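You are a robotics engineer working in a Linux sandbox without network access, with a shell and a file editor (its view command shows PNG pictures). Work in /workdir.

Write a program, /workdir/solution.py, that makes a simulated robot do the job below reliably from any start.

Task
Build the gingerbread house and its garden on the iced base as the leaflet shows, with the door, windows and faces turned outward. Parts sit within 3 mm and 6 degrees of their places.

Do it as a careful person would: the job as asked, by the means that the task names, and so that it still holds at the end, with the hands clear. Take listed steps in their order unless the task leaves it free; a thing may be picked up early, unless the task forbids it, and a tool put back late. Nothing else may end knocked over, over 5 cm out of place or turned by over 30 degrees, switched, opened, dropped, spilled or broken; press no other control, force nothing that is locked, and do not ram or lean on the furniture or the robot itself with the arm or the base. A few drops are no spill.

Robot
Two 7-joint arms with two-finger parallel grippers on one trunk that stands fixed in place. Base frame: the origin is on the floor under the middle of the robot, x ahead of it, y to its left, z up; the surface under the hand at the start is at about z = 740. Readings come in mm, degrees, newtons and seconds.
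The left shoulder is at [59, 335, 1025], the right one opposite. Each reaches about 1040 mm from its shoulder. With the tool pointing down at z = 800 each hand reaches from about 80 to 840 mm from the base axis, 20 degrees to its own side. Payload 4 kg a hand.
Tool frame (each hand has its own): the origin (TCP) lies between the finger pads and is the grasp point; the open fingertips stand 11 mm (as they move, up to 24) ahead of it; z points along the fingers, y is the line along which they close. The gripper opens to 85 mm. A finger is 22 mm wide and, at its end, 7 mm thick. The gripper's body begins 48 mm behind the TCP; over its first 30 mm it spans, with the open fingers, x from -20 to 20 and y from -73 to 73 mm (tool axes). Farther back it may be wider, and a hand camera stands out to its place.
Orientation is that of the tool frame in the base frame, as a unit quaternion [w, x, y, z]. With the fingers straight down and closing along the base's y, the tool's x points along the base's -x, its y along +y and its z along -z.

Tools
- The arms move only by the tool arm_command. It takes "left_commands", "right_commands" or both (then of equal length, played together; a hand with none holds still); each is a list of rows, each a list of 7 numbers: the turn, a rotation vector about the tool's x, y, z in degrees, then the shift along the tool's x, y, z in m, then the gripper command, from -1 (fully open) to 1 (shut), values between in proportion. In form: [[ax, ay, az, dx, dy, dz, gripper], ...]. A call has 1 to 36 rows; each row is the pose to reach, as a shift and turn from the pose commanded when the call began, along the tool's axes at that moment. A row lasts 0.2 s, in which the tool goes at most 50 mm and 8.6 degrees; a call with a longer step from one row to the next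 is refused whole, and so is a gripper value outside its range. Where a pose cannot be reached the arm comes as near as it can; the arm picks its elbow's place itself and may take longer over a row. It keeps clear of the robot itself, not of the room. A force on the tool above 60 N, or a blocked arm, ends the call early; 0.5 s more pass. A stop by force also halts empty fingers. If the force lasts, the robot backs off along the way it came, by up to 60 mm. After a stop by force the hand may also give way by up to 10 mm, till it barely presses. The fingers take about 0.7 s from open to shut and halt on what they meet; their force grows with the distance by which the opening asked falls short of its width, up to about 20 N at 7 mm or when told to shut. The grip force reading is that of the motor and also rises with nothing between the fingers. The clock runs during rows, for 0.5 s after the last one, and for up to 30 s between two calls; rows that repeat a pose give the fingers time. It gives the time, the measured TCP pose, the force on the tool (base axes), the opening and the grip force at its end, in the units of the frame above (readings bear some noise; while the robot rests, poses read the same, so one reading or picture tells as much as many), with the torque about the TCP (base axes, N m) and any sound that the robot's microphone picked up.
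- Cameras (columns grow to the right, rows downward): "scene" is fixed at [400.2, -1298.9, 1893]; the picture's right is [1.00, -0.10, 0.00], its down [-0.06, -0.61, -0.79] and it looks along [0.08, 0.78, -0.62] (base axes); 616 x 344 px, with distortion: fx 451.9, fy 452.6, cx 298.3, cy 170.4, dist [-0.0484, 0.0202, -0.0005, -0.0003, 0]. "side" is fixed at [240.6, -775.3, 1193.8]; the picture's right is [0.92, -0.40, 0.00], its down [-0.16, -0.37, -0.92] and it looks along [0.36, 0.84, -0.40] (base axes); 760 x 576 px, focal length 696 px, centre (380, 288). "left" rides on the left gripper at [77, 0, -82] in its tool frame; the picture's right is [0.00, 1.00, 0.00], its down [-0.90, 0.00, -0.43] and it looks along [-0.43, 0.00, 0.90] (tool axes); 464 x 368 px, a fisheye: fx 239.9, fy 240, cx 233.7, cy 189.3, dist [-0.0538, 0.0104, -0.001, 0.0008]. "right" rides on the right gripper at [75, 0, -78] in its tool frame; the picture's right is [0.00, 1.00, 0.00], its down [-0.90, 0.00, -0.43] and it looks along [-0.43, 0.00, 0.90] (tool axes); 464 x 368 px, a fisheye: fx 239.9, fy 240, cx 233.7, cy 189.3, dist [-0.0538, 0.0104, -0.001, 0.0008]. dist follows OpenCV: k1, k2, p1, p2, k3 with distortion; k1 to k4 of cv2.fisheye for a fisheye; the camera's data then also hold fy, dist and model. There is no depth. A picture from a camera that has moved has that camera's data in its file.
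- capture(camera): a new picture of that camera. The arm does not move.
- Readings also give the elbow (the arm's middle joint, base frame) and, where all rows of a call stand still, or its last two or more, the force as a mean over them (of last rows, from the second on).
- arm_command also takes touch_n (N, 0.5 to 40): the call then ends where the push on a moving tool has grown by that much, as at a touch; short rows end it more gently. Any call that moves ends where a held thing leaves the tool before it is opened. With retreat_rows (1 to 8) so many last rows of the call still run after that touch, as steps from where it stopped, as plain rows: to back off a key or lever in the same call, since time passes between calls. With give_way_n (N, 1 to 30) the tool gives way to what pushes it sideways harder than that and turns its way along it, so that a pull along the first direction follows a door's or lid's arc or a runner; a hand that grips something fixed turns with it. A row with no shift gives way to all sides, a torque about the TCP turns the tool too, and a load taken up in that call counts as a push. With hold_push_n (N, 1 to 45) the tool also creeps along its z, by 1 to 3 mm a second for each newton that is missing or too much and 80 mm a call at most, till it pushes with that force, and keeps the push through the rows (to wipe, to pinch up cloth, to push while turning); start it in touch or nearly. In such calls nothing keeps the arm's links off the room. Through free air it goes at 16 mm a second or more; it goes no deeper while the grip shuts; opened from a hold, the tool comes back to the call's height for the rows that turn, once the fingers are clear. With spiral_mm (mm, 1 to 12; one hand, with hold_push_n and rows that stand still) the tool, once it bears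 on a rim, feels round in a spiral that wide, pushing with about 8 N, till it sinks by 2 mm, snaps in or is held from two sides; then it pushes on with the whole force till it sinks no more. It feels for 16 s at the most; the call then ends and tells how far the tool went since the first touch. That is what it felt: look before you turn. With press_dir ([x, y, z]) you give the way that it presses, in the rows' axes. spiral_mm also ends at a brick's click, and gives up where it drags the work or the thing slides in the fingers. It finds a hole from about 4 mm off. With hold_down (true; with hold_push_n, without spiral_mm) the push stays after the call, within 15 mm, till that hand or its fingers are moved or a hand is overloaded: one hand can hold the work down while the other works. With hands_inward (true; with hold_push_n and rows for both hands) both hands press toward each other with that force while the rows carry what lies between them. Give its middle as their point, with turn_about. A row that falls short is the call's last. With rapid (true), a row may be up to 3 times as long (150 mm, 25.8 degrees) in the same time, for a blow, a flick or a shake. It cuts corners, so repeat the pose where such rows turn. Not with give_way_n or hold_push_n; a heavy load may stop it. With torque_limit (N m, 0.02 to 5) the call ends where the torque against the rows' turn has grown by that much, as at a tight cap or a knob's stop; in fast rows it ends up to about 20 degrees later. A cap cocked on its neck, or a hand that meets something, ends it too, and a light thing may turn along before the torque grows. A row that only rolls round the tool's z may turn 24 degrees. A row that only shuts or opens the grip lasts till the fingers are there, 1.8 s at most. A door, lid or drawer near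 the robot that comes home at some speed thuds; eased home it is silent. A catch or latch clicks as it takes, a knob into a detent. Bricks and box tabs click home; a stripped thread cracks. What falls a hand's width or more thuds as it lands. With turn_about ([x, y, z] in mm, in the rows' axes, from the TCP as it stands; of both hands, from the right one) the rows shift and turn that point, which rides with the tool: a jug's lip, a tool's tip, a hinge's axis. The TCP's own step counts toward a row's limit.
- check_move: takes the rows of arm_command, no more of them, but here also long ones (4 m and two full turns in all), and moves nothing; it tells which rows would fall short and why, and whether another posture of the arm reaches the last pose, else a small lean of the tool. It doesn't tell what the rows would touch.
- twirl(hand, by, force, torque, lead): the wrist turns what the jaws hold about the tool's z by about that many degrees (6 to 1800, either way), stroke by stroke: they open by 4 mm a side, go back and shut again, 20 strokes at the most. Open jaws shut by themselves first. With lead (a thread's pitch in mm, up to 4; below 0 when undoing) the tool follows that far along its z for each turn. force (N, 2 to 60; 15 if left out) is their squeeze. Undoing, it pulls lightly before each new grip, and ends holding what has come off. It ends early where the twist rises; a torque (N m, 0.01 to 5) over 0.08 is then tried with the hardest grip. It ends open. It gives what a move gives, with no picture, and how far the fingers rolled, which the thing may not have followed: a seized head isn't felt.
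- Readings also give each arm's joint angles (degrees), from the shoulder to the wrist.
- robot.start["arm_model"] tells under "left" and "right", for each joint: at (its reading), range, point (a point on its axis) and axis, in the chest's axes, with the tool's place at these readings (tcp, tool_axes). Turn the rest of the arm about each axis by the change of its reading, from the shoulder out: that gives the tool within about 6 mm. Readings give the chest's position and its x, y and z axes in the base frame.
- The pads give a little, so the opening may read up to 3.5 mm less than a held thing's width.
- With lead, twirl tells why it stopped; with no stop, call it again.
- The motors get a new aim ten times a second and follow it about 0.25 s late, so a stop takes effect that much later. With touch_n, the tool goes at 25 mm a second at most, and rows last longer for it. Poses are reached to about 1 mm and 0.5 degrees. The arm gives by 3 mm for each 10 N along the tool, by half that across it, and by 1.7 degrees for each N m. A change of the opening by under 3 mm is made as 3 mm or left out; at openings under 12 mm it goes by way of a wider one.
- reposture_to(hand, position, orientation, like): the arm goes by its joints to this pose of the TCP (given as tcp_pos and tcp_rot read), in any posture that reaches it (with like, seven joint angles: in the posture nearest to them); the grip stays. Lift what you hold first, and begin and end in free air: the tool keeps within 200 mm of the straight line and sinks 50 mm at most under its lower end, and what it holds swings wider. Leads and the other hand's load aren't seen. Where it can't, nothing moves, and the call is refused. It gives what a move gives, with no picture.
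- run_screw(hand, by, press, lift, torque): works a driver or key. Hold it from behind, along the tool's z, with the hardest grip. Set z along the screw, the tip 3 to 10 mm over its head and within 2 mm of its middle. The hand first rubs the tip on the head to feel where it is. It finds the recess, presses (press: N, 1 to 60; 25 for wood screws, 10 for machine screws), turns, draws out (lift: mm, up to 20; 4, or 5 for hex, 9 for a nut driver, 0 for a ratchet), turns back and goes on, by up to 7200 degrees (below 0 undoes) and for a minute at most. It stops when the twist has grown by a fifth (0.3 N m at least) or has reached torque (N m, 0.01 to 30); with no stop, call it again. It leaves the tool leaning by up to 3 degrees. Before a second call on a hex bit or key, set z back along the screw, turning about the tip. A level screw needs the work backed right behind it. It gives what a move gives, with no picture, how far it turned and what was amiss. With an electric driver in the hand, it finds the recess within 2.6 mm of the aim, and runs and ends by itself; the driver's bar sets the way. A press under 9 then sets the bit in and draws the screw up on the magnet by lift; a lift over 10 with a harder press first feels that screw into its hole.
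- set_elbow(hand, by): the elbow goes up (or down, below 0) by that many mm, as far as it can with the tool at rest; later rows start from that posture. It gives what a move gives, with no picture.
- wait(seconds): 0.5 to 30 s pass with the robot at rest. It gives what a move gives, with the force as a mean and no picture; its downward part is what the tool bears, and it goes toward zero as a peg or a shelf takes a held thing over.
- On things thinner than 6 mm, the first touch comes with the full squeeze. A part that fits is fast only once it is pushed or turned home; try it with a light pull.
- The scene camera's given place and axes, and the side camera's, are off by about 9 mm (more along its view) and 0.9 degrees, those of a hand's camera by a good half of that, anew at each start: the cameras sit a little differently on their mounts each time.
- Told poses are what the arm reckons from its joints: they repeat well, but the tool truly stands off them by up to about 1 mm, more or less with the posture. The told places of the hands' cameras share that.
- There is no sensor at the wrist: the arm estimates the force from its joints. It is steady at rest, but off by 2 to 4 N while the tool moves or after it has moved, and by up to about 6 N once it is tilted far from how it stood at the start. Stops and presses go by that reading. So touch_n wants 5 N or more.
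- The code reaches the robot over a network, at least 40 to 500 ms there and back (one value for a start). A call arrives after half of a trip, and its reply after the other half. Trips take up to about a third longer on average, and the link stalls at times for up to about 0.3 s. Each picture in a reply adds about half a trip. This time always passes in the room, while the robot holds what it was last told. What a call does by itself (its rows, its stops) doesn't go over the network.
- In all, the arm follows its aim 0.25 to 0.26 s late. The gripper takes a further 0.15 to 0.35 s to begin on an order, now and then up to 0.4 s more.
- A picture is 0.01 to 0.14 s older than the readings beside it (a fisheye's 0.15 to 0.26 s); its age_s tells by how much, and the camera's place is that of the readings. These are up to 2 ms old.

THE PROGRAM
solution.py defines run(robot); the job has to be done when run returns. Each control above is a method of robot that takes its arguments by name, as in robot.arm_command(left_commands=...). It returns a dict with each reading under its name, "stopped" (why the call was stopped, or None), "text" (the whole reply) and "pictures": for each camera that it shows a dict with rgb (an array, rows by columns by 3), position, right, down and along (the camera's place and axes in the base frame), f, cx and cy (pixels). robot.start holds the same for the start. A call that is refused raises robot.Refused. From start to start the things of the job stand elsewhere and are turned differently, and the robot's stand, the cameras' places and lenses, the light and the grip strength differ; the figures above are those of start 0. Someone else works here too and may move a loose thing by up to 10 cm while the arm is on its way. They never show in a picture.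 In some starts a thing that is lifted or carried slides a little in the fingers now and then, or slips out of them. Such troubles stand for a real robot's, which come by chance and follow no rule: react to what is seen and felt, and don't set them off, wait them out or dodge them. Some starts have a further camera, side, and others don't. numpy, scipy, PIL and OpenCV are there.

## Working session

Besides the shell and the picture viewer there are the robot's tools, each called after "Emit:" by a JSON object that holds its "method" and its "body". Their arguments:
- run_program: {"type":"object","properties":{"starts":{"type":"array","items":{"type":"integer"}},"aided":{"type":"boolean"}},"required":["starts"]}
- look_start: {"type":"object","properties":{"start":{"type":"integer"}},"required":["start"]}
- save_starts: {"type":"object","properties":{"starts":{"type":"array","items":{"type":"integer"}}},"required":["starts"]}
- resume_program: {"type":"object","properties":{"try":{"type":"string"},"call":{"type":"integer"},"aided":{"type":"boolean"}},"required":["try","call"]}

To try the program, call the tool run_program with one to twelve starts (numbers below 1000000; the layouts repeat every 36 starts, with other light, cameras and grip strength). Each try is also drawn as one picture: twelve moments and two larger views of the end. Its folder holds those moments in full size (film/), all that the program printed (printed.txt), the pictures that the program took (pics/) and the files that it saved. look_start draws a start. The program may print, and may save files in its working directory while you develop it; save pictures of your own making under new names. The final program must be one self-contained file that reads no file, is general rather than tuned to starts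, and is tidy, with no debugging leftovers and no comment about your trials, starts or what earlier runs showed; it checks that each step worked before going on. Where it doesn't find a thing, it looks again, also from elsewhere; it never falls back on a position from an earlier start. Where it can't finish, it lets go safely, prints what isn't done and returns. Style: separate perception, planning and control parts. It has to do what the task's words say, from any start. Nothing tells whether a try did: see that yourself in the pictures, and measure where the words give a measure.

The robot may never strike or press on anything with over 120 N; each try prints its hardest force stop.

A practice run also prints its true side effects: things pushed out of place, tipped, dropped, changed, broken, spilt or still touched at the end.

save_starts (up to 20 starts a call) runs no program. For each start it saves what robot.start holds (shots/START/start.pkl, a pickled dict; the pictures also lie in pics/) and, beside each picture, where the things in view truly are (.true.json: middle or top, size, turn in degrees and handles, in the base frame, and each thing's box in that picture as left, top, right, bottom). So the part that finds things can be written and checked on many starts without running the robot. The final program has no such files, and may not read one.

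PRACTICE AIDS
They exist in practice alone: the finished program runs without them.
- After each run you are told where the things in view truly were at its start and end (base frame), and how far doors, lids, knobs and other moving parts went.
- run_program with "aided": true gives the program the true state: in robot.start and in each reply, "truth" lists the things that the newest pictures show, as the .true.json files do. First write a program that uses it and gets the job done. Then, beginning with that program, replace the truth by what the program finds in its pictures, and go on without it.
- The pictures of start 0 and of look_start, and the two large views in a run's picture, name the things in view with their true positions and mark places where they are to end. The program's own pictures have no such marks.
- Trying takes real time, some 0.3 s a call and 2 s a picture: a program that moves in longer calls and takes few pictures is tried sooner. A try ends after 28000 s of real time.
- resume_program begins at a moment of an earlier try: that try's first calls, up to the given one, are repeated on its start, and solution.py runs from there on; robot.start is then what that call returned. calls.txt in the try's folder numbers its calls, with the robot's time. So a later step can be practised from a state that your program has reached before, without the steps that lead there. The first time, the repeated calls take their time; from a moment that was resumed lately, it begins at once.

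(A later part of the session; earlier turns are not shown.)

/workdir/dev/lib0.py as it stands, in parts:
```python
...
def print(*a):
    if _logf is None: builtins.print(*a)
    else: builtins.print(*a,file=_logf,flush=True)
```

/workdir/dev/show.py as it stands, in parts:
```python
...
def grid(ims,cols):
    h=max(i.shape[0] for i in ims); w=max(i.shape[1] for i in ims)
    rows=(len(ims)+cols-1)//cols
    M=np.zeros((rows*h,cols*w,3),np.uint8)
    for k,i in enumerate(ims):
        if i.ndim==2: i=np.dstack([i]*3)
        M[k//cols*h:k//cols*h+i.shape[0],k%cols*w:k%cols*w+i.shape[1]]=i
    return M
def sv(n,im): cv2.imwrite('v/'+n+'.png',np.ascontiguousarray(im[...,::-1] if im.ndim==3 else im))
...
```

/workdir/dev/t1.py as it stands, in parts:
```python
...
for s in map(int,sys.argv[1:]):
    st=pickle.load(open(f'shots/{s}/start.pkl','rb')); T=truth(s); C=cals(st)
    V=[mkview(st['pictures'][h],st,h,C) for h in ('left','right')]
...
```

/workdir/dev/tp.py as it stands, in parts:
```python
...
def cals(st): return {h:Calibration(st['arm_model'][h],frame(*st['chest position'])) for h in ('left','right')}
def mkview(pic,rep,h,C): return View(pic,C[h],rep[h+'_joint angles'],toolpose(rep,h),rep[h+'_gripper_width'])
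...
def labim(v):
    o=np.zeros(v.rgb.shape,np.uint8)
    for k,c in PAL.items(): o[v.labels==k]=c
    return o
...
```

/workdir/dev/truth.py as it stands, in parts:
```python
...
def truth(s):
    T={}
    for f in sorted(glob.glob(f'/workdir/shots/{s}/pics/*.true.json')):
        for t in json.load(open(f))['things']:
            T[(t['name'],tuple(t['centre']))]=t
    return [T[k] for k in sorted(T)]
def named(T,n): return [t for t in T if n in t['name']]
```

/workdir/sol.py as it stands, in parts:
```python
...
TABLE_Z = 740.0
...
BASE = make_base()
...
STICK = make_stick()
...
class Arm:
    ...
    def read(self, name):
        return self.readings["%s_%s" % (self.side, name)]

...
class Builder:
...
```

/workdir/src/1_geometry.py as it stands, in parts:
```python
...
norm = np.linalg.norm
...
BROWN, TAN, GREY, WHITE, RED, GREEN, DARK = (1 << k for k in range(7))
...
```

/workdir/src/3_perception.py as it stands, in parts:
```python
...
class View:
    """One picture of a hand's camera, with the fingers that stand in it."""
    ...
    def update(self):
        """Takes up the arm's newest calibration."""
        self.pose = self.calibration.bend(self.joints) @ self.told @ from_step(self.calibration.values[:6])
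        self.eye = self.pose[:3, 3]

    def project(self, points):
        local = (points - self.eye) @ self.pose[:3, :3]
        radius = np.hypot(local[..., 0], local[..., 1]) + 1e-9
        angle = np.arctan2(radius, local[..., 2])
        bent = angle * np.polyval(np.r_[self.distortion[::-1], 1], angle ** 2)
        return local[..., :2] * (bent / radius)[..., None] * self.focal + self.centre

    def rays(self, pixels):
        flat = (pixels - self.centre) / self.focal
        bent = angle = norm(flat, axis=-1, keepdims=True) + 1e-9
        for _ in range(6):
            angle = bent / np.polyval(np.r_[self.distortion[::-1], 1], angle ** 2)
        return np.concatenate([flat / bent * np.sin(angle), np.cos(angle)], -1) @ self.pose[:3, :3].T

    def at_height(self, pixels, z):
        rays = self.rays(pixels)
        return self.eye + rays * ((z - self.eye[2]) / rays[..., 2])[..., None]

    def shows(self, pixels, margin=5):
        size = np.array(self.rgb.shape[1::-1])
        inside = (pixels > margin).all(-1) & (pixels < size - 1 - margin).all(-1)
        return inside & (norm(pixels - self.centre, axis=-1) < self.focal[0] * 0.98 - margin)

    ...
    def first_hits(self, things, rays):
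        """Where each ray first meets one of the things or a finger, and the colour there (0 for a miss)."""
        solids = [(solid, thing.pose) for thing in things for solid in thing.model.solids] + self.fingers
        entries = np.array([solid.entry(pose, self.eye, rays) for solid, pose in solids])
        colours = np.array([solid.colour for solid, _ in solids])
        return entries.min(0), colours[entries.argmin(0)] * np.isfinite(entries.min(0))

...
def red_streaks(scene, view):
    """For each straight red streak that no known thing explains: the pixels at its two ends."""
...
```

```bash
cd /workdir && cat src/5_control.py src/6_job.py
```

```text
# =====================================================================================
# Control
# =====================================================================================


class Arm:
    """One arm with its gripper and camera. Poses are true ones, that is, corrected by the calibration."""

    def __init__(self, robot, side, readings):
        self.robot, self.side, self.readings = robot, side, readings
        self.sign = 1 if side == "left" else -1
        chest = make_pose(np.transpose(readings["chest axes"]), readings["chest position"])
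        self.calibration = Calibration(readings["arm_model"][side], chest)
        self.aim, self.asked, self.load = self.told, 85.0, None

    def read(self, name):
        return self.readings["%s_%s" % (self.side, name)]

    @property
    def told(self):
        return make_pose(Rotation.from_quat(np.roll(self.read("tcp_rot"), -1)).as_matrix(), self.read("tcp_pos"))

    @property
    def pose(self):
        return self.calibration.bend(self.calibration.joint_axes(self.read("joint angles"))) @ self.told

    @property
    def opening(self):
        return self.read("gripper_width")

    @property
    def twist(self):
        angle = twist(self.side, self.told)
        return angle + 360 * round((self.sign * self.read("joint angles")[6] - angle) / 360)

    def send(self, steps, **options):
        """One call with these steps from the pose last commanded. Gives why it was stopped, if it was."""
        rows = [[*map(float, step[3:]), *map(float, step[:3] / 1000), 1 - 2 * self.asked / 85] for step in steps]
        self.readings.update(self.robot.arm_command(**{self.side + "_commands": rows}, **options))
        self.aim = self.told if self.readings["stopped"] else self.aim @ from_step(steps[-1])
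        return self.readings["stopped"]

    def follow(self, poses, stride=42.0, **options):
        """Moves through poses, by at most 'stride' in a row. Gives why it was stopped, if it was."""
        back = self.told @ inverse(self.pose)
        path = even_steps([self.aim] + [back @ pose for pose in poses], stride, 7.8)
        path.append(path[-1])
        while path:
            steps = (to_step(inverse(self.aim) @ pose) for pose in path[:36])
            steps = list(itertools.takewhile(lambda step: norm(step[3:]) < 165, steps))
            path = path[len(steps):]
            if self.send(steps, **options):
                return self.readings["stopped"]
        # The commanded pose is not told; it is tracked, and drawn toward the measured one.
        miss = to_step(inverse(self.aim) @ self.told)
        self.aim = self.aim @ from_step(miss * (1.0 if norm(miss) > 4 else 0.3))
        return None

    def travel(self, pose, scene, opening=None):
        """Goes to a pose on a way that clears the things of the scene."""
        self.asked = self.asked if opening is None else opening
        for _ in range(2):
            cloud = scene.cloud(without=[self.load])
            stopped = self.follow(route(self.side, self.pose, self.twist, pose, max(self.opening, self.asked), self.load, cloud))
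            if stopped:
                raise Trouble("the %s arm was stopped: %s" % (self.side, stopped))
            if max(gap(self.pose, pose)) < 3:
                return
        raise Trouble("the %s arm falls short" % self.side)

    def grip(self, opening):
        self.asked = opening
        self.send([np.zeros(6)] * 2)

    def look(self):
        picture = self.robot.capture(camera=self.side)["pictures"][self.side]
        return View(picture, self.calibration, self.read("joint angles"), self.pose, self.opening)


# =====================================================================================
# The job
# =====================================================================================

NOWHERE = frame(x=-5000)
FLAT = (6, 6, 0.4, 0.03, 0.03, 1.5)         # how far a thing on the table may be from where it is thought to be
IN_SLOT = (0.7, 0.7, 0.3, 4, 0.7, 0.6)      # the same for a part that stands in a slot
IN_HAND = (0.7, 0.8, 0.7, 0.4, 0.7, 0.4)    # and for a held part, in the tool's axes


class Builder:
    def __init__(self, robot):
        readings = dict(robot.start)
        self.arms = {side: Arm(robot, side, readings) for side in SHOULDERS}
        self.scene, self.steps, self.filled, self.overviews = Scene(), leaflet_steps(), {}, []
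        self.base = self.scene.add(Thing("base", BASE, NOWHERE))
        for name, contents in RACK_CONTENTS.items():
            rack = self.scene.add(Thing(name, RACK, NOWHERE))
            for entry in contents:
                self.scene.add(Thing(*entry, rack))
        for name in ("first roof", "second roof"):
            self.scene.add(Thing(name, ROOF, NOWHERE))
        self.stick = self.scene.add(Thing("peppermint stick", STICK, NOWHERE))

    def use(self, side):
        """Gives one arm, with the other out of its way."""
        for arm in self.arms.values():
            if arm.side != side:
                self.park(arm)
        return self.arms[side]

    def park(self, arm):
        spot = np.array([340.0, 430.0 * arm.sign, 1040.0])
        if norm(arm.pose[:3, 3] - spot) > 30:
            arm.travel(tool_pose(arm.side, spot, -UP, np.clip(arm.twist, -140, 140)), self.scene)

    def look_at(self, side, target, distance):
        arm = self.use(side)
        arm.travel(gaze(side, target, distance, np.clip(arm.twist, -140, 140)), self.scene)
        return arm.look()

    def survey(self):
        """Finds the base, the racks and the roofs from high above."""
        for arm in self.arms.values():
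            arm.travel(tool_pose(arm.side, np.array([500.0, 210.0 * arm.sign, 1160.0]), -UP, 145.0 * arm.sign), self.scene)
        self.overviews = [arm.look() for arm in self.arms.values()]
        for thing in self.scene:
            if thing.model in (BASE, RACK, ROOF) and not locate(self.scene, self.overviews, thing):
                raise Trouble("the %s was not found" % thing.name)

    def calibrate(self):
        """Looks at the base from all round with each hand, and works out the errors of arms and cameras."""
        views = []
        for side in ("right", "left"):
            arm = self.use(side)
            for k, (distance, angle) in enumerate(((160, 130), (70, 65), (130, 0), (70, -65), (110, -130))):
                tilt = 0.25 * direction(90 + 144 * k)
                arm.travel(gaze(side, self.base.pose[:3, 3], distance, angle * arm.sign, tilt), self.scene)
                views.append(arm.look())
        calibrate(views + self.overviews, self.scene, False)
        if slant(self.base.pose) < 0.8:
            calibrate(views + self.overviews, self.scene, True)
        for thing in self.scene:
            if thing.model in (RACK, ROOF):
                thing.correct(self.scene.fit(self.overviews, thing, (15, 15, 4, 0.7, 0.7, 3), (12, 6, 3, 2)).change)
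                self.confirm(self.overviews, thing)
        return views

    def confirm(self, views, thing):
        """Refits a thing that lies on the table. Tells whether it is where it was thought to be."""
        thing.put(frame(*thing.pose[:2, 3], TABLE_Z - thing.model.bounds[0, 2], rz=heading(thing.pose)), None)
        fit = self.scene.fit(views, thing, FLAT, (10, 5, 3, 2))
        if fit.score > 0.5:
            thing.correct(fit.change)
        return fit.score > 0.5

    def sight(self, view, part):
        """Refits a part that is to be picked up. Tells whether it was seen."""
        if part is self.stick:
            pose = find_stick(self.scene, [view])
            if pose is not None:
                part.put(pose if pose[:3, 0] @ part.pose[:3, 0] > 0 else along_line(pose[:3, 3], -pose[:3, 0]), None)
            return pose is not None
        support = part.parent or part
        if not self.confirm([view], support) and not locate(self.scene, [view], support):
            return False
        if part.parent:
            fit = self.scene.fit([view], part, IN_SLOT, (12, 6, 3, 2))
            part.correct(fit.change)
            return fit.score > 0.35
        return True

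    def pick(self, pick):
        """Takes a part and lifts it clear. Gives False if it was not where the pick expects it."""
        arm, part, hold = self.use(pick.side), pick.part, pick.hold
        tip = np.array([0.0, 0.0, fingertip(hold.wide)])

        def above(rise):
            tool = pick.tool(pick.lean, rise)
            return within_reach(arm.side, tool, apply(tool, tip))

        expected = part.pose
        arm.travel(above(55), self.scene, hold.wide)
        if not self.sight(arm.look(), part):
            self.survey()
            return False
        if max(gap(expected, part.pose)) > 12:
            return False
        arm.follow([above(35)], 15)
        arm.follow([above(rise) for rise in (25, 15, 0)], 10)
        arm.grip(hold.squeezed)
        error = to_step(inverse(arm.pose) @ pick.tool(pick.lean)) * (1, 0, 1, 0, 1, 0)
        part.parent, part.local, arm.load = arm, from_step(error) @ inverse(hold.tool), part
        arm.follow([shifted(arm.pose, part.pose[:3, 2] * (TAB_DEPTH + 3))], 6)
        return True

    def refit_held(self, view, arm):
        fit = self.scene.fit([view], arm.load, IN_HAND, (8, 4, 3, 2), about=arm.pose @ frame(z=12))
        arm.load.correct(fit.change)
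        return fit

    def put(self, plan, parent):
        """Brings the held part to its place and lets go."""
        arm, part, place = self.arms[plan.pick.side], plan.pick.part, plan.place

        def above(rise):
            return (parent.pose if parent else np.eye(4)) @ plan.goal @ place.release @ frame(z=rise) @ inverse(part.local)

        arm.travel(above(place.depth + HOVER), self.scene)
        view = arm.look()
        self.refit_held(view, arm)
        if parent and not self.confirm([view], parent):
            raise Trouble("the base has moved")
        arm.follow([above(place.depth + 2)], 5)
        arm.follow([above(0)], 4)
        self.refit_held(arm.look(), arm)
        part.put(part.pose, parent)
        arm.load = None
        arm.grip(plan.pick.hold.loose)
        back = shifted(arm.pose, part.pose[:3, 2] * 50)
        arm.follow([shifted(arm.pose, part.pose[:3, 2] * 25), within_reach(arm.side, back, back[:3, 3])], 10)
        view = arm.look()
        part.correct(self.scene.fit([view], part, IN_SLOT, (12, 6, 3, 2)).change)

    def find_stick(self, views):
        pose = find_stick(self.scene, views)
        if pose is not None:
            self.stick.put(pose, None)
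        return pose is not None

    def fill(self, places):
        """Fills the places of one step."""
        while places := [place for place in places if place.name not in self.filled]:
            parts = [t for t in self.scene if t.model is places[0].model and t.name not in self.filled.values()]
            plan = pair_up(step_plans(self.scene, parts, places, self.base.pose), self.base.pose)[0][1]
            if plan is None:
                raise Trouble("out of reach")
            if self.pick(plan.pick):
                self.put(plan, self.base)
                self.filled[plan.place.name] = plan.pick.part.name

    def build(self):
        self.survey()
        self.find_stick(self.calibrate() + self.overviews)
        for places in self.steps:
            self.fill(places)
        for arm in self.arms.values():
            self.park(arm)


def run(robot):
    Builder(robot).build()
```

```bash
cd /workdir && cat dev/hook.py dev/build.py dev/ed.py dev/m_all.py dev/m_cal.py dev/tp.py dev/t6.py dev/lay.py; ls runs runs/014_start3
```

```text
import pickle, sys, traceback, time, os
np.set_printoptions(precision=2, suppress=True, linewidth=200)
_log = open('log.txt', 'a')
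def log(*a): print(*a, file=_log, flush=True)
class _Robot:
    def __init__(s, r, n=0): s.r = r; s.start = r.start; s.Refused = r.Refused; s.n = n; s.truth = {}; s.npic = 0; s.t = r.start.get('time_s', 0)
    def __getattr__(s, name):
        f = getattr(s.r, name)
        def call(**kw):
            s.n += 1
            rep = f(**kw)
            s.t = rep.get('time_s', s.t)
            if name == 'capture': s.pic = rep['pictures'][kw['camera']]; s.truth = rep.get('truth', [])
            txt = rep.get('text', '')
            snd = [l for l in txt.split('\n') if 'sound' in l.lower() or 'crash' in l or 'thud' in l]
            if rep.get('stopped') or snd: log('   !! call', s.n, name, rep.get('stopped'), snd)
            return rep
        return call
G = {}
def _state(b):
    return dict(things={t.name: (t.local.copy(), getattr(t.parent, 'name', None) or getattr(t.parent, 'side', None)) for t in b.scene},
                arms={s: (a.calibration.values.copy(), a.calibration.table_colour, a.aim, a.asked, a.load and a.load.name) for s, a in b.arms.items()},
                filled=dict(b.filled), readings={k: v for k, v in b.arms['left'].readings.items() if k not in ('pictures', 'truth')}, n=G['r'].n)
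def _restore(b, st):
    for n, (l, p) in st['things'].items():
        b.scene[n].local = l; b.scene[n].parent = b.arms.get(p) or b.scene.things.get(p)
    for s, (v, c, aim, asked, load) in st['arms'].items():
        a = b.arms[s]; a.calibration.values = v; a.calibration.table_colour = c; a.aim = aim; a.asked = asked; a.load = b.scene.things.get(load)
    b.filled = dict(st['filled'])
def _wrap(cls, name, before=None, after=None):
    f = getattr(cls, name) if isinstance(cls, type) else cls[name]
    def g(*a, **k):
        if before: before(*a, **k)
        r = f(*a, **k)
        if after: after(r, *a, **k)
        return r
    if isinstance(cls, type): setattr(cls, name, g)
    else: cls[name] = g
def _after_look(v, arm):
    r = G['r']; r.npic += 1; v.tag = 'v%03d' % r.n
    pickle.dump((r.pic, arm.side, _state(G['b']), r.truth), open(v.tag + '.pkl', 'wb'))
    log('  look', v.tag, arm.side, 't', r.t)
    if arm.load is not None and r.truth:
        p = arm.load.pose; c = apply(p, arm.load.model.middle)
        t = min(r.truth, key=lambda t: norm(np.array(t['centre']) - c))
        log('      true held', t['name'], 'off', inverse(arm.pose)[:3, :3] @ (np.array(t['centre']) - c), 'yaw', t['yaw'], round(heading(p), 1), 'tilt', t['tilt'], round(slant(p), 1))
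_wrap(Arm, 'look', after=_after_look)
def _after_fit(f, scene, views, thing, sigma, radii, about=None, start=None, members=None):
    if start is None and sys._getframe(2).f_code.co_name not in ('<listcomp>', 'calibrate'):
        log('    fit', thing.name, f.step, '%d/%d' % (f.hits, f.count))
_wrap(Scene, 'fit', after=_after_fit)
def _after_follow(r, arm, poses, stride=42.0, **o):
    e = to_step(inverse(poses[-1]) @ arm.pose)
    log('  move', G['r'].n, arm.side, poses[-1][:3, 3], 'err', e, 'F', arm.read('ft_force'), 'w', arm.opening, 'j', np.round(arm.read('joint angles')).astype(int), 'tw %.0f' % arm.twist, 't', G['r'].t, r or '')
_wrap(Arm, 'follow', after=_after_follow)
_wrap(Arm, 'grip', after=lambda r, arm, w: log('  grip', G['r'].n, arm.side, w, arm.opening, arm.read('finger_force')))
_wrap(globals(), 'calibrate', after=lambda r, views, scene, level: log('  cal', level, np.array(r), scene['base'].pose[:3, 3], round(heading(scene['base'].pose), 2), round(slant(scene['base'].pose), 2), *['\n     %s' % a.calibration.values for a in G['b'].arms.values()]))
_wrap(globals(), 'locate', after=lambda r, scene, views, t: log('  locate', t.name, r, t.pose[:3, 3], round(heading(t.pose), 1)))
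_wrap(globals(), 'find_stick', after=lambda r, scene, views: log('  stick', None if r is None else (r[:3, 3], round(heading(r), 1), round(slant(r), 1))))
def _before_pick(b, p):
    pickle.dump(_state(b), open('s%03d.pkl' % G['r'].n, 'wb'))
    log('PICK', p.part.name, p.side, 'call', G['r'].n, 'cost %.1f' % p.cost, 'lean', p.lean, 'hold', to_step(p.hold.tool @ FINGERS_DOWN), 'cpu %.0f' % time.process_time())
_wrap(Builder, 'pick', before=_before_pick)
def _after_put(r, b, plan, parent):
    part = plan.pick.part; goal = (parent.pose if parent else np.eye(4)) @ plan.goal
    log('  DONE', plan.place.name, 'est err', to_step(inverse(goal) @ part.pose))
    if G['r'].truth:
        c = apply(goal, part.model.middle); t = min(G['r'].truth, key=lambda t: norm(np.array(t['centre']) - c))
        log('      true', t['name'], 'off', goal[:3, :3].T @ (np.array(t['centre']) - c), 'yaw', t['yaw'], round(heading(goal), 1), 'tilt', t['tilt'])
_wrap(Builder, 'put', before=lambda b, plan, parent: log('PUT', plan.place.name, 'call', G['r'].n), after=_after_put)
def begin(robot, state=None):
    st = pickle.load(open(state, 'rb')) if state else None
    G['r'] = r = _Robot(robot, st['n'] if st else 0)
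    if st: r.start = {**st['readings'], **robot.start}
    G['b'] = b = Builder(r)
    if st: _restore(b, st)
    return b
def run(robot):
    t0 = time.time()
    try: main(robot)
    except Exception: log(traceback.format_exc()); print(traceback.format_exc()[-600:])
    log('END sim', G['r'].t, 'pics', G['r'].npic, 'cpu %.0f' % time.process_time())
    pickle.dump(_state(G['b']), open('end.pkl', 'wb'))
import glob,sys
src=''.join(open(f).read() for f in sorted(glob.glob('/workdir/src/[0-9]*.py')))
open('/workdir/sol.py','w').write(src)
if len(sys.argv)>1:
    open('/workdir/solution.py','w').write(src+''.join('\n\n'+open(f).read() for f in sys.argv[1:] if f!='final'))
def sub(f,a,b):
    f='/workdir/src/'+{1:'1_geometry',2:'2_kit',3:'3_perception',4:'4_planning',5:'5_control',6:'6_job'}[f]+'.py'
    s=open(f).read(); assert s.count(a)==1,(f,a,s.count(a)); open(f,'w').write(s.replace(a,b))
def main(robot):
    begin(robot).build()
def main(robot):
    b=begin(robot); b.survey(); b.find_stick(b.calibrate()+b.overviews)
    for t in b.scene:
        if t.parent is None: log(t.name,t.pose[:3,3],round(heading(t.pose),1))
import sol, pickle, time, json
from sol import *
from dev.show import grid, sv, up
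from dev.truth import truth, named
np.set_printoptions(precision=2,suppress=True,linewidth=170)
def toolpose(rep,h):
    q=rep[h+'_tcp_rot']; return make_pose(Rotation.from_quat([*q[1:],q[0]]).as_matrix(),rep[h+'_tcp_pos'])
def cals(st): return {h:Calibration(st['arm_model'][h],frame(*st['chest position'])) for h in ('left','right')}
def mkview(pic,rep,h,C): return View(pic,C[h],rep[h+'_joint angles'],toolpose(rep,h),rep[h+'_gripper_width'])
PAL={BROWN:(150,80,20),TAN:(230,200,100),GREY:(120,120,120),WHITE:(255,255,255),RED:(255,0,0),GREEN:(0,200,0),DARK:(0,0,60)}
def labim(v):
    o=np.zeros(v.rgb.shape,np.uint8)
    for k,c in PAL.items(): o[v.labels==k]=c
    return o
def draw(v,scene,things,S=2,radius=2,im=None):
    im=up(v.rgb.astype(np.uint8),S) if im is None else im
    f=sum((t.model.features.moved(t.pose) for t in things),Features())
    f=v.visible(f,list(dict.fromkeys(list(scene)+list(things))))
    if len(f):
        ok,off,_=v.match(f,radius); uv=(v.project(f.vectors[:,0])+.5)*S-.5
        for p,o,d in zip(uv,ok,off):
            cv2.circle(im,tuple(int(x) for x in np.round(p*16)),14,(0,255,0) if o and abs(d)<1.2 else (255,255,0) if o else (0,80,255),-1,cv2.LINE_AA,4)
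    return im
def addrack(scene,name,pose=np.eye(4)):
    r=scene.add(Thing(name,RACK,pose))
    for n,m,l in RACK_CONTENTS[name]: scene.add(Thing(n,m,l,r))
    return r
def rackpose(T,name):
    t=named(T,'window' if name=='wall rack' else 'forked')[0]
    return frame(*t['centre'][:2],758,rz=t['yaw'])@inverse(RACK_CONTENTS[name][0][2])
def truescene(s,level=True):
    T=truth(s); sc=Scene(); b=named(T,'base')[0]
    base=sc.add(Thing('base',BASE,frame(*b['centre'][:2],756,rz=b['yaw'])))
    for n in RACK_CONTENTS: addrack(sc,n,rackpose(T,n))
    for k,r in enumerate(named(T,'roof')): sc.add(Thing('roof%d'%k,ROOF,frame(*r['centre'][:2],740,rz=r['yaw'])))
    st=named(T,'stick')
    if st and st[0]['centre'][2]<747 and b['tilt']==0: p=frame(*st[0]['centre'],rz=st[0]['yaw']+90)
    else: p=frame(270,0,745,rz=90)
    sc.add(Thing('stick',STICK,p))
    return sc
from dev.tp import *
import sys
for s in map(int,sys.argv[1:]):
    sc=truescene(s); base=sc['base']; out=[]; t0=time.time()
    for places in leaflet_steps():
        places=list(places)
        while places:
            parts=[t for t in sc if t.model is places[0].model and t.parent is not base]
            P=step_plans(sc,parts,places,base.pose)
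            c,p=pair_up(P,base.pose)[0]
            if p is None:
                part=parts[0]; place=places[0]; goal=place.poses[0]
                out.append('[%s %s]'%(place.name,'PLACE' if P[part,place] else 'PICK'))
            else:
                part,place,goal=p.pick.part,p.place,p.goal; out.append('%s%.1f'%(p.pick.side[0],c))
            part.put(base.pose@goal,base); places.remove(place)
    print('%2d'%s,base.pose[:2,3],round(heading(base.pose)),' '.join(out),'%.0fs'%(time.time()-t0),flush=True)
from dev.tp import *
for s in range(36):
    T=truth(s)
    b=named(T,'base')[0]; st=named(T,'stick'); ro=named(T,'roof')
    wr=rackpose(T,'wall rack'); gr=rackpose(T,'garden rack')
    f=lambda p:'(%4d,%4d,%4d)'%(p[0,3],p[1,3],heading(p))
    print('%2d'%s,'B(%3d,%4d,%3d y%4d t%d)'%(*b['centre'],b['yaw'],b['tilt']),'W',f(wr),'G',f(gr),'R',' '.join('(%d,%d,%d)'%(*r['centre'][:2],r['yaw']) for r in ro),'S',' '.join('(%d,%d,%d y%d t%d)'%(*r['centre'],r['yaw'],r['tilt']) for r in st))
runs:
002_start1
004_start0
005_start0
006_start3
007_start3
008_start3
009_start12
009_start15
009_start2
009_start3
010_start15
010_start2
011_start3
012_start3
013_start3
014_start3

runs/014_start3:
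calls.txt
end.pkl
film
film.png
log.txt
pics
printed.txt
solution.py
v003.pkl
v004.pkl
v007.pkl
v009.pkl
v011.pkl
v013.pkl
v015.pkl
v018.pkl
v020.pkl
v022.pkl
v024.pkl
v026.pkl
```

View /workdir/start0/pics/000_side.png

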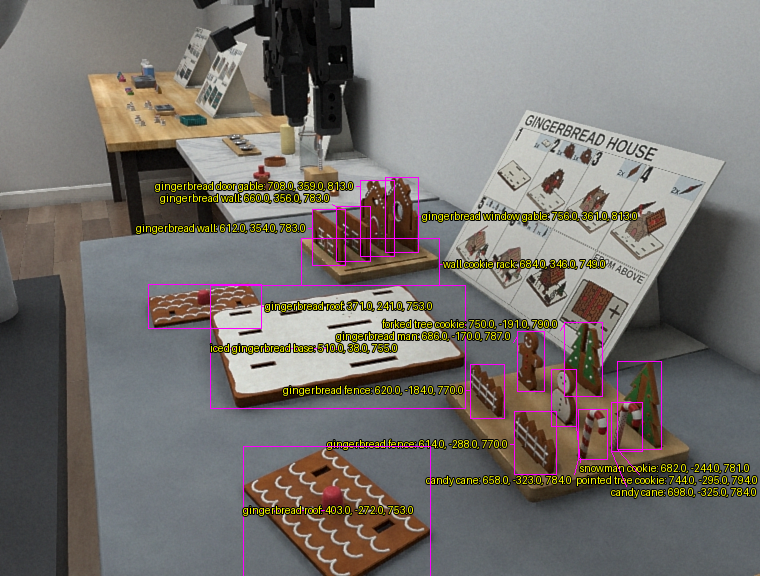

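```bash
cd /workdir && cat dev/show.py dev/truth.py && cat > dev/rv.py <<'E'
"""replay helpers: load views pickled by the hook"""
from dev.tp import *
import glob, os
class _R:
    def __init__(s,start): s.start=start
def builder(st):
    b=Builder(_R(st['readings']))
    for n,(l,p) in st['things'].items():
        if n in b.scene.things:
            b.scene[n].local=l; b.scene[n].parent=b.arms.get(p) or b.scene.things.get(p)
    for s,(v,c,aim,asked,load) in st['arms'].items():
        a=b.arms[s]; a.calibration.values=v; a.calibration.table_colour=c; a.aim=aim; a.asked=asked; a.load=b.scene.things.get(load)
    b.filled=dict(st['filled'])
    return b
def load(path,state=None):
    pic,side,st,tr=pickle.load(open(path,'rb'))
    if state is not None:
        st=dict(st); 
        st['arms']={s:(state['arms'][s][0],state['arms'][s][1])+st['arms'][s][2:] for s in st['arms']}
    b=builder(st); a=b.arms[side]
    v=View(pic,a.calibration,a.read('joint angles'),a.pose,a.opening); v.tag=os.path.basename(path)[:4]; v.side=side
    return b,v,tr
def endviews(run):
    st=pickle.load(open(run+'/end.pkl','rb')); b=builder(st); vs=[]
    for p in sorted(glob.glob(run+'/v*.pkl')):
        pic,side,s,tr=pickle.load(open(p,'rb')); a=b.arms[side]; a.readings.update(s['readings'])
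        v=View(pic,a.calibration,a.read('joint angles'),a.pose,a.opening); v.tag=os.path.basename(p)[:4]; v.side=side; vs.append(v)
    return b,vs
E
python dev/build.py; rm -f v/a.png; python - <<'E'
from dev.rv import *
b,vs=endviews('runs/014_start3')
ims=[]
for v in vs:
    print(v.tag,[ (p.round(),norm(np.diff(v.at_height(p,745),axis=0))) for p in red_streaks(b.scene,v)], v.project(np.array([751.,87,745])))
for k in (0,1,2,7):
    v=vs[k]; ims+= [v.rgb.astype(np.uint8), labim(v)]
sv(grid(ims,4),'v/a.png')
E
```

```text
import sys; sys.path.insert(0,'dev')
from lib0 import *
def ld(run,n): return pickle.load(open(f'runs/{run}/{n}.pkl','rb'))[0]
def grid(ims,cols):
    h=max(i.shape[0] for i in ims); w=max(i.shape[1] for i in ims)
    rows=(len(ims)+cols-1)//cols
    M=np.zeros((rows*h,cols*w,3),np.uint8)
    for k,i in enumerate(ims):
        if i.ndim==2: i=np.dstack([i]*3)
        M[k//cols*h:k//cols*h+i.shape[0],k%cols*w:k%cols*w+i.shape[1]]=i
    return M
def sv(n,im): cv2.imwrite('v/'+n+'.png',np.ascontiguousarray(im[...,::-1] if im.ndim==3 else im))
def up(im,s): return cv2.resize(im,None,fx=s,fy=s,interpolation=cv2.INTER_CUBIC)
def gridlines(im,xr,yr,res,step=10,lab=20):
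    im=np.ascontiguousarray(im.copy()); o=im.copy()
    for x in np.arange(math.ceil(xr[0]/step)*step,xr[1],step):
        u=int(round((x-xr[0])/res)); cv2.line(o,(u,0),(u,im.shape[0]),(0,255,255),1)
    for y in np.arange(math.ceil(yr[0]/step)*step,yr[1],step):
        v=int(round((yr[1]-y)/res)); cv2.line(o,(0,v),(im.shape[1],v),(0,255,255),1)
    im=cv2.addWeighted(im,0.75,o,0.25,0)
    for x in np.arange(math.ceil(xr[0]/lab)*lab,xr[1],lab):
        cv2.putText(im,str(int(x)),(int((x-xr[0])/res)-8,10),0,0.38,(255,255,0),1)
    for y in np.arange(math.ceil(yr[0]/lab)*lab,yr[1],lab):
        cv2.putText(im,str(int(y)),(0,int((yr[1]-y)/res)+4),0,0.38,(255,255,0),1)
    return im
import json,glob,pickle
import numpy as np
def truth(s):
    T={}
    for f in sorted(glob.glob(f'/workdir/shots/{s}/pics/*.true.json')):
        for t in json.load(open(f))['things']:
            T[(t['name'],tuple(t['centre']))]=t
    return [T[k] for k in sorted(T)]
def named(T,n): return [t for t in T if n in t['name']]
v003 [] [167.13 214.37]
v004 [(array([[366., 233.],
       [374., 232.]]), np.float64(29.804488999157563)), (array([[297., 250.],
       [300., 264.]]), np.float64(56.359085690670646)), (array([[310., 306.],
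       [315., 311.]]), np.float64(44.178787434950294))] [359.06 204.02]
v007 [] [262.49 288.65]
v009 [] [416.75 271.53]
v011 [(array([[419.,  53.],
       [416.,  61.]]), np.float64(30.871539502151396)), (array([[427., 114.],
       [435., 114.]]), np.float64(42.201016715071155)), (array([[422., 129.],
       [427., 130.]]), np.float64(21.61532844007912))] [390.44 123.17]
v013 [] [ 75.38 -59.62]
v015 [] [67.32 78.08]
v018 [] [261.98 283.03]
v020 [] [ 16.92 214.  ]
v022 [(array([[ 37., 149.],
       [ 43., 148.]]), np.float64(31.28205448394979))] [ 77.79 140.08]
v024 [] [342.32 -83.59]
v026 [] [402.25 105.32]Traceback (most recent call last):
  File "<stdin>", line 8, in <module>
  File "/workdir/dev/show.py", line 12, in sv
    def sv(n,im): cv2.imwrite('v/'+n+'.png',np.ascontiguousarray(im[...,::-1] if im.ndim==3 else im))
                              ~~~~^~
numpy._core._exceptions._UFuncNoLoopError: ufunc 'add' did not contain a loop with signature matching types (dtype('<U2'), dtype('uint8')) -> None
```

```bash
cd /workdir && rm -f v/a.png; python - <<'E'
from dev.rv import *
b,vs=endviews('runs/014_start3')
ims=[]
for k in (0,1,2,7):
    v=vs[k]; ims+= [v.rgb.astype(np.uint8), labim(v)]
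sv('a',grid(ims,4))
E
```

```text
(no output)
```

View /workdir/v/a.png

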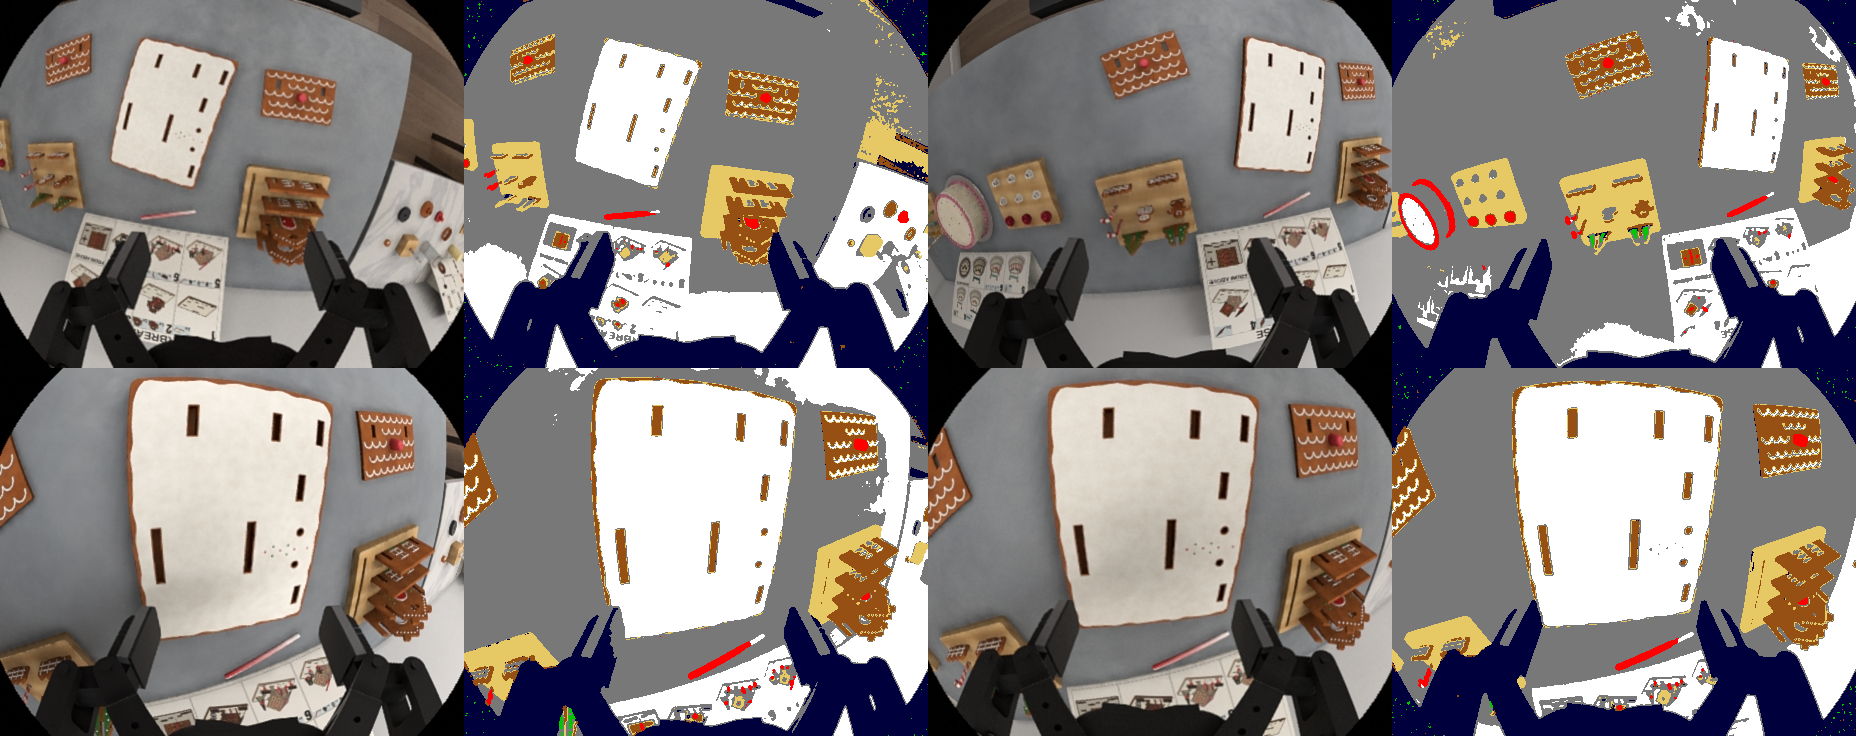

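```bash
cd /workdir && rm -f v/a.png; python - <<'E'
from dev.rv import *
b,vs=endviews('runs/014_start3')
ims=[]
for k in (0,1,2,7,3,4):
    v=vs[k]; p=v.project(np.array([751.,87,745])).astype(int)
    im=cv2.copyMakeBorder(v.rgb.astype(np.uint8),100,100,100,100,cv2.BORDER_CONSTANT)
    ims+= [up(im[p[1]+100-40:p[1]+140,p[0]+40:p[0]+160],5)]
    red = cv2.morphologyEx(np.uint8(v.labels == RED), cv2.MORPH_CLOSE, np.ones((3, 3)))
    count, blobs = cv2.connectedComponents(red)
    kk=blobs[p[1],p[0]]
    if kk:
        pixels = np.argwhere(blobs == kk)[:, ::-1].astype(float)
        things = [thing for thing in b.scene if thing.model not in (BASE, STICK)]
        points = v.at_height(pixels, TABLE_Z + 10); middle = points.mean(0)
        axes = np.linalg.svd(points - middle, full_matrices=False)[2]
        along, across = axes[:2] @ (points - middle).T
        print(v.tag,len(pixels),np.isfinite(v.first_hits(things, v.rays(pixels))[0]).mean(),across.std(),np.ptp(along))
sv('a',grid(ims,3))
E
```

```text
v003 283 0.0 4.957184490452335 139.97230062230835
v004 239 0.0 5.46927405051062 127.86793990577597
v007 491 0.0 6.633516379396321 122.38233410201765
v018 476 0.0 6.452036708415732 124.26258655465213
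v009 574 0.29094076655052264 6.673318866169054 97.47264016374884
v011 603 0.0 5.854287954304933 128.80407686923297
```

View /workdir/v/a.png

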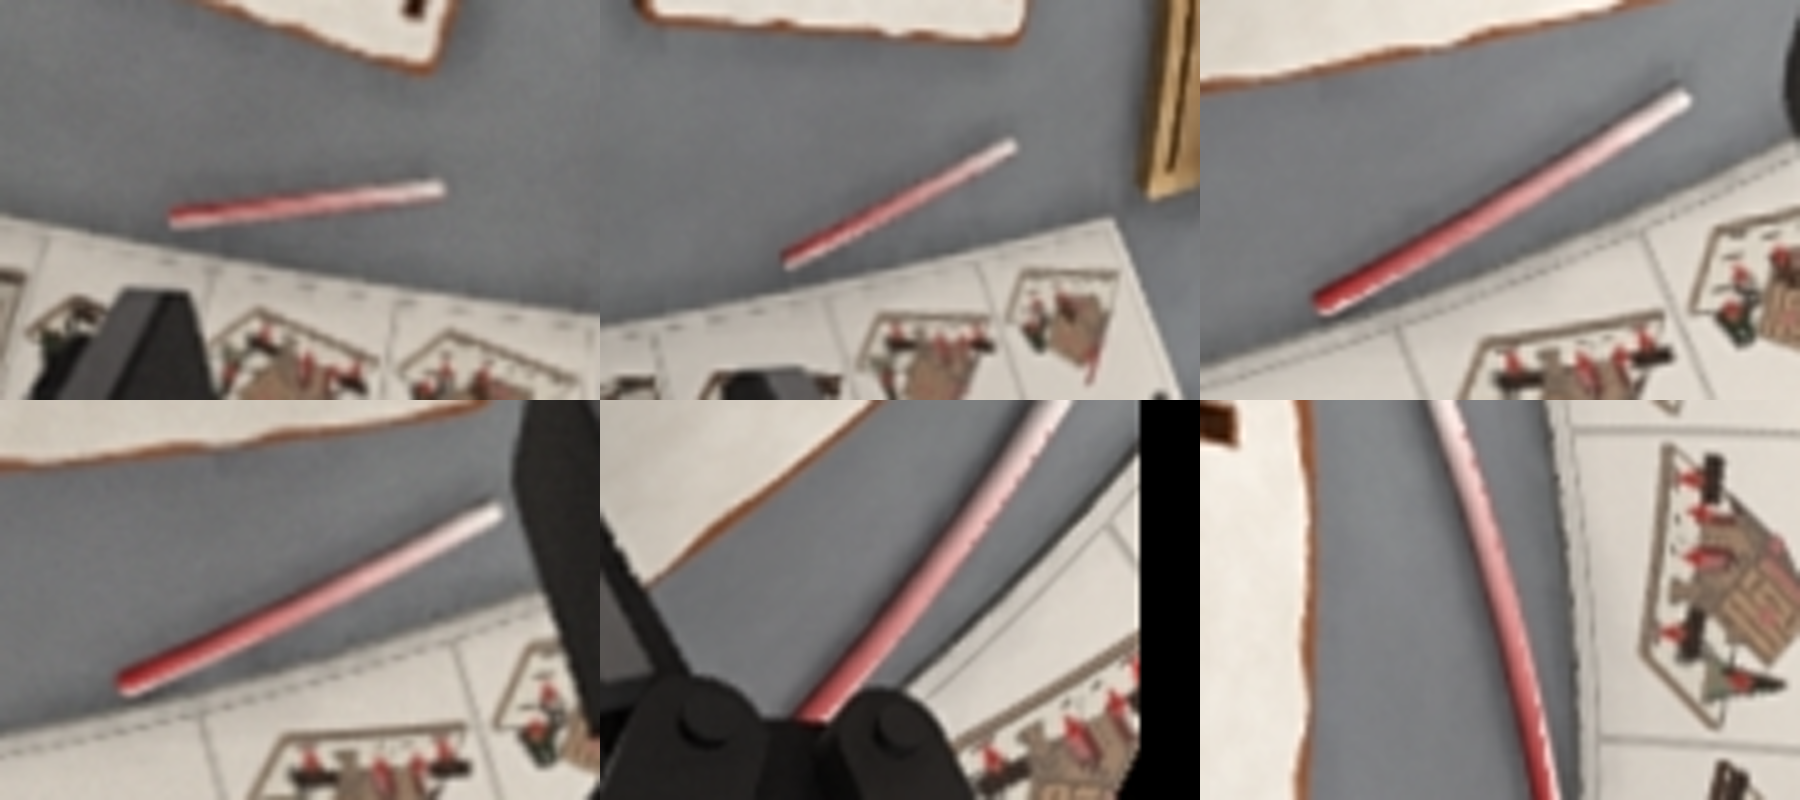

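```bash
cd /workdir && rm -f v/a.png; python - <<'E'
from dev.tp import *
import glob
ims=[]
for s in range(36):
    best=None
    for h in ('left','right'):
        T=json.load(open(f'shots/{s}/pics/000_{h}.true.json'))['things']
        for t in T:
            if 'stick' in t['name']:
                bx=t['box']; sz=max(bx[2]-bx[0],bx[3]-bx[1])
                if best is None or sz>best[0]: best=(sz,h,bx)
    if best:
        im=cv2.imread(f'shots/{s}/pics/000_{best[1]}.png')[...,::-1]
        st=pickle.load(open(f'shots/{s}/start.pkl','rb')); im=st['pictures'][best[1]]['rgb']
        bx=best[2]; c=[int((bx[0]+bx[2])/2),int((bx[1]+bx[3])/2)]
        im=cv2.copyMakeBorder(np.ascontiguousarray(im),100,100,100,100,cv2.BORDER_CONSTANT)
        o=up(im[c[1]+100-60:c[1]+160,c[0]+40:c[0]+160],2); cv2.putText(o,str(s),(3,15),0,0.6,(255,255,0),2); ims.append(o)
sv('a',grid(ims,7))
E
```

```text
Traceback (most recent call last):
  File "<stdin>", line 10, in <module>
KeyError: 'box'
```

View /workdir/v/a.png

```text
The path /workdir/v/a.png does not exist. Please provide a valid path.
```

```bash
cd /workdir && python -c "
import json
d=json.load(open('shots/3/pics/000_left.true.json')); print(d.keys()); print(d['things'][:2])"; rm -f v/a.png; python - <<'E'
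from dev.tp import *
import glob
ims=[]
for s in range(36):
    best=None
    st=pickle.load(open(f'shots/{s}/start.pkl','rb')); C=cals(st)
    T=named(truth(s),'stick')
    if not T: continue
    c=np.array(T[0]['centre'],float)
    for h in ('left','right'):
        v=mkview(st['pictures'][h],st,h,C); p=v.project(c)
        if v.shows(p,20) and not np.isfinite(v.first_hits([],(c-v.eye)[None])[0][0]):
            d=norm(c-v.eye)
            if best is None or d<best[0]: best=(d,v,p)
    if best:
        im=best[1].rgb.astype(np.uint8); c=best[2].astype(int)
        im=cv2.copyMakeBorder(np.ascontiguousarray(im),100,100,100,100,cv2.BORDER_CONSTANT)
        o=up(im[c[1]+100-60:c[1]+160,c[0]+40:c[0]+160],2); cv2.putText(o,str(s),(3,15),0,0.6,(255,255,0),2); ims.append(o)
sv('a',grid(ims,7))
E
```

```text
dict_keys(['time_s', 'things'])
[{'name': 'iced gingerbread base', 'centre': [498.0, 71.0, 748.0], 'size': [300.0, 220.0, 16.0], 'yaw': 169.0, 'tilt': 0, 'foot_top_z': [740.0, 756.0], 'box': [144, 64, 296, 245]}, {'name': 'gingerbread wall', 'centre': [609.0, 374.0, 783.0], 'size': [136.0, 7.0, 74.0], 'yaw': -88.0, 'tilt': 0, 'foot_top_z': [746.0, 820.0], 'box': [330, 213, 400, 243]}]
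```

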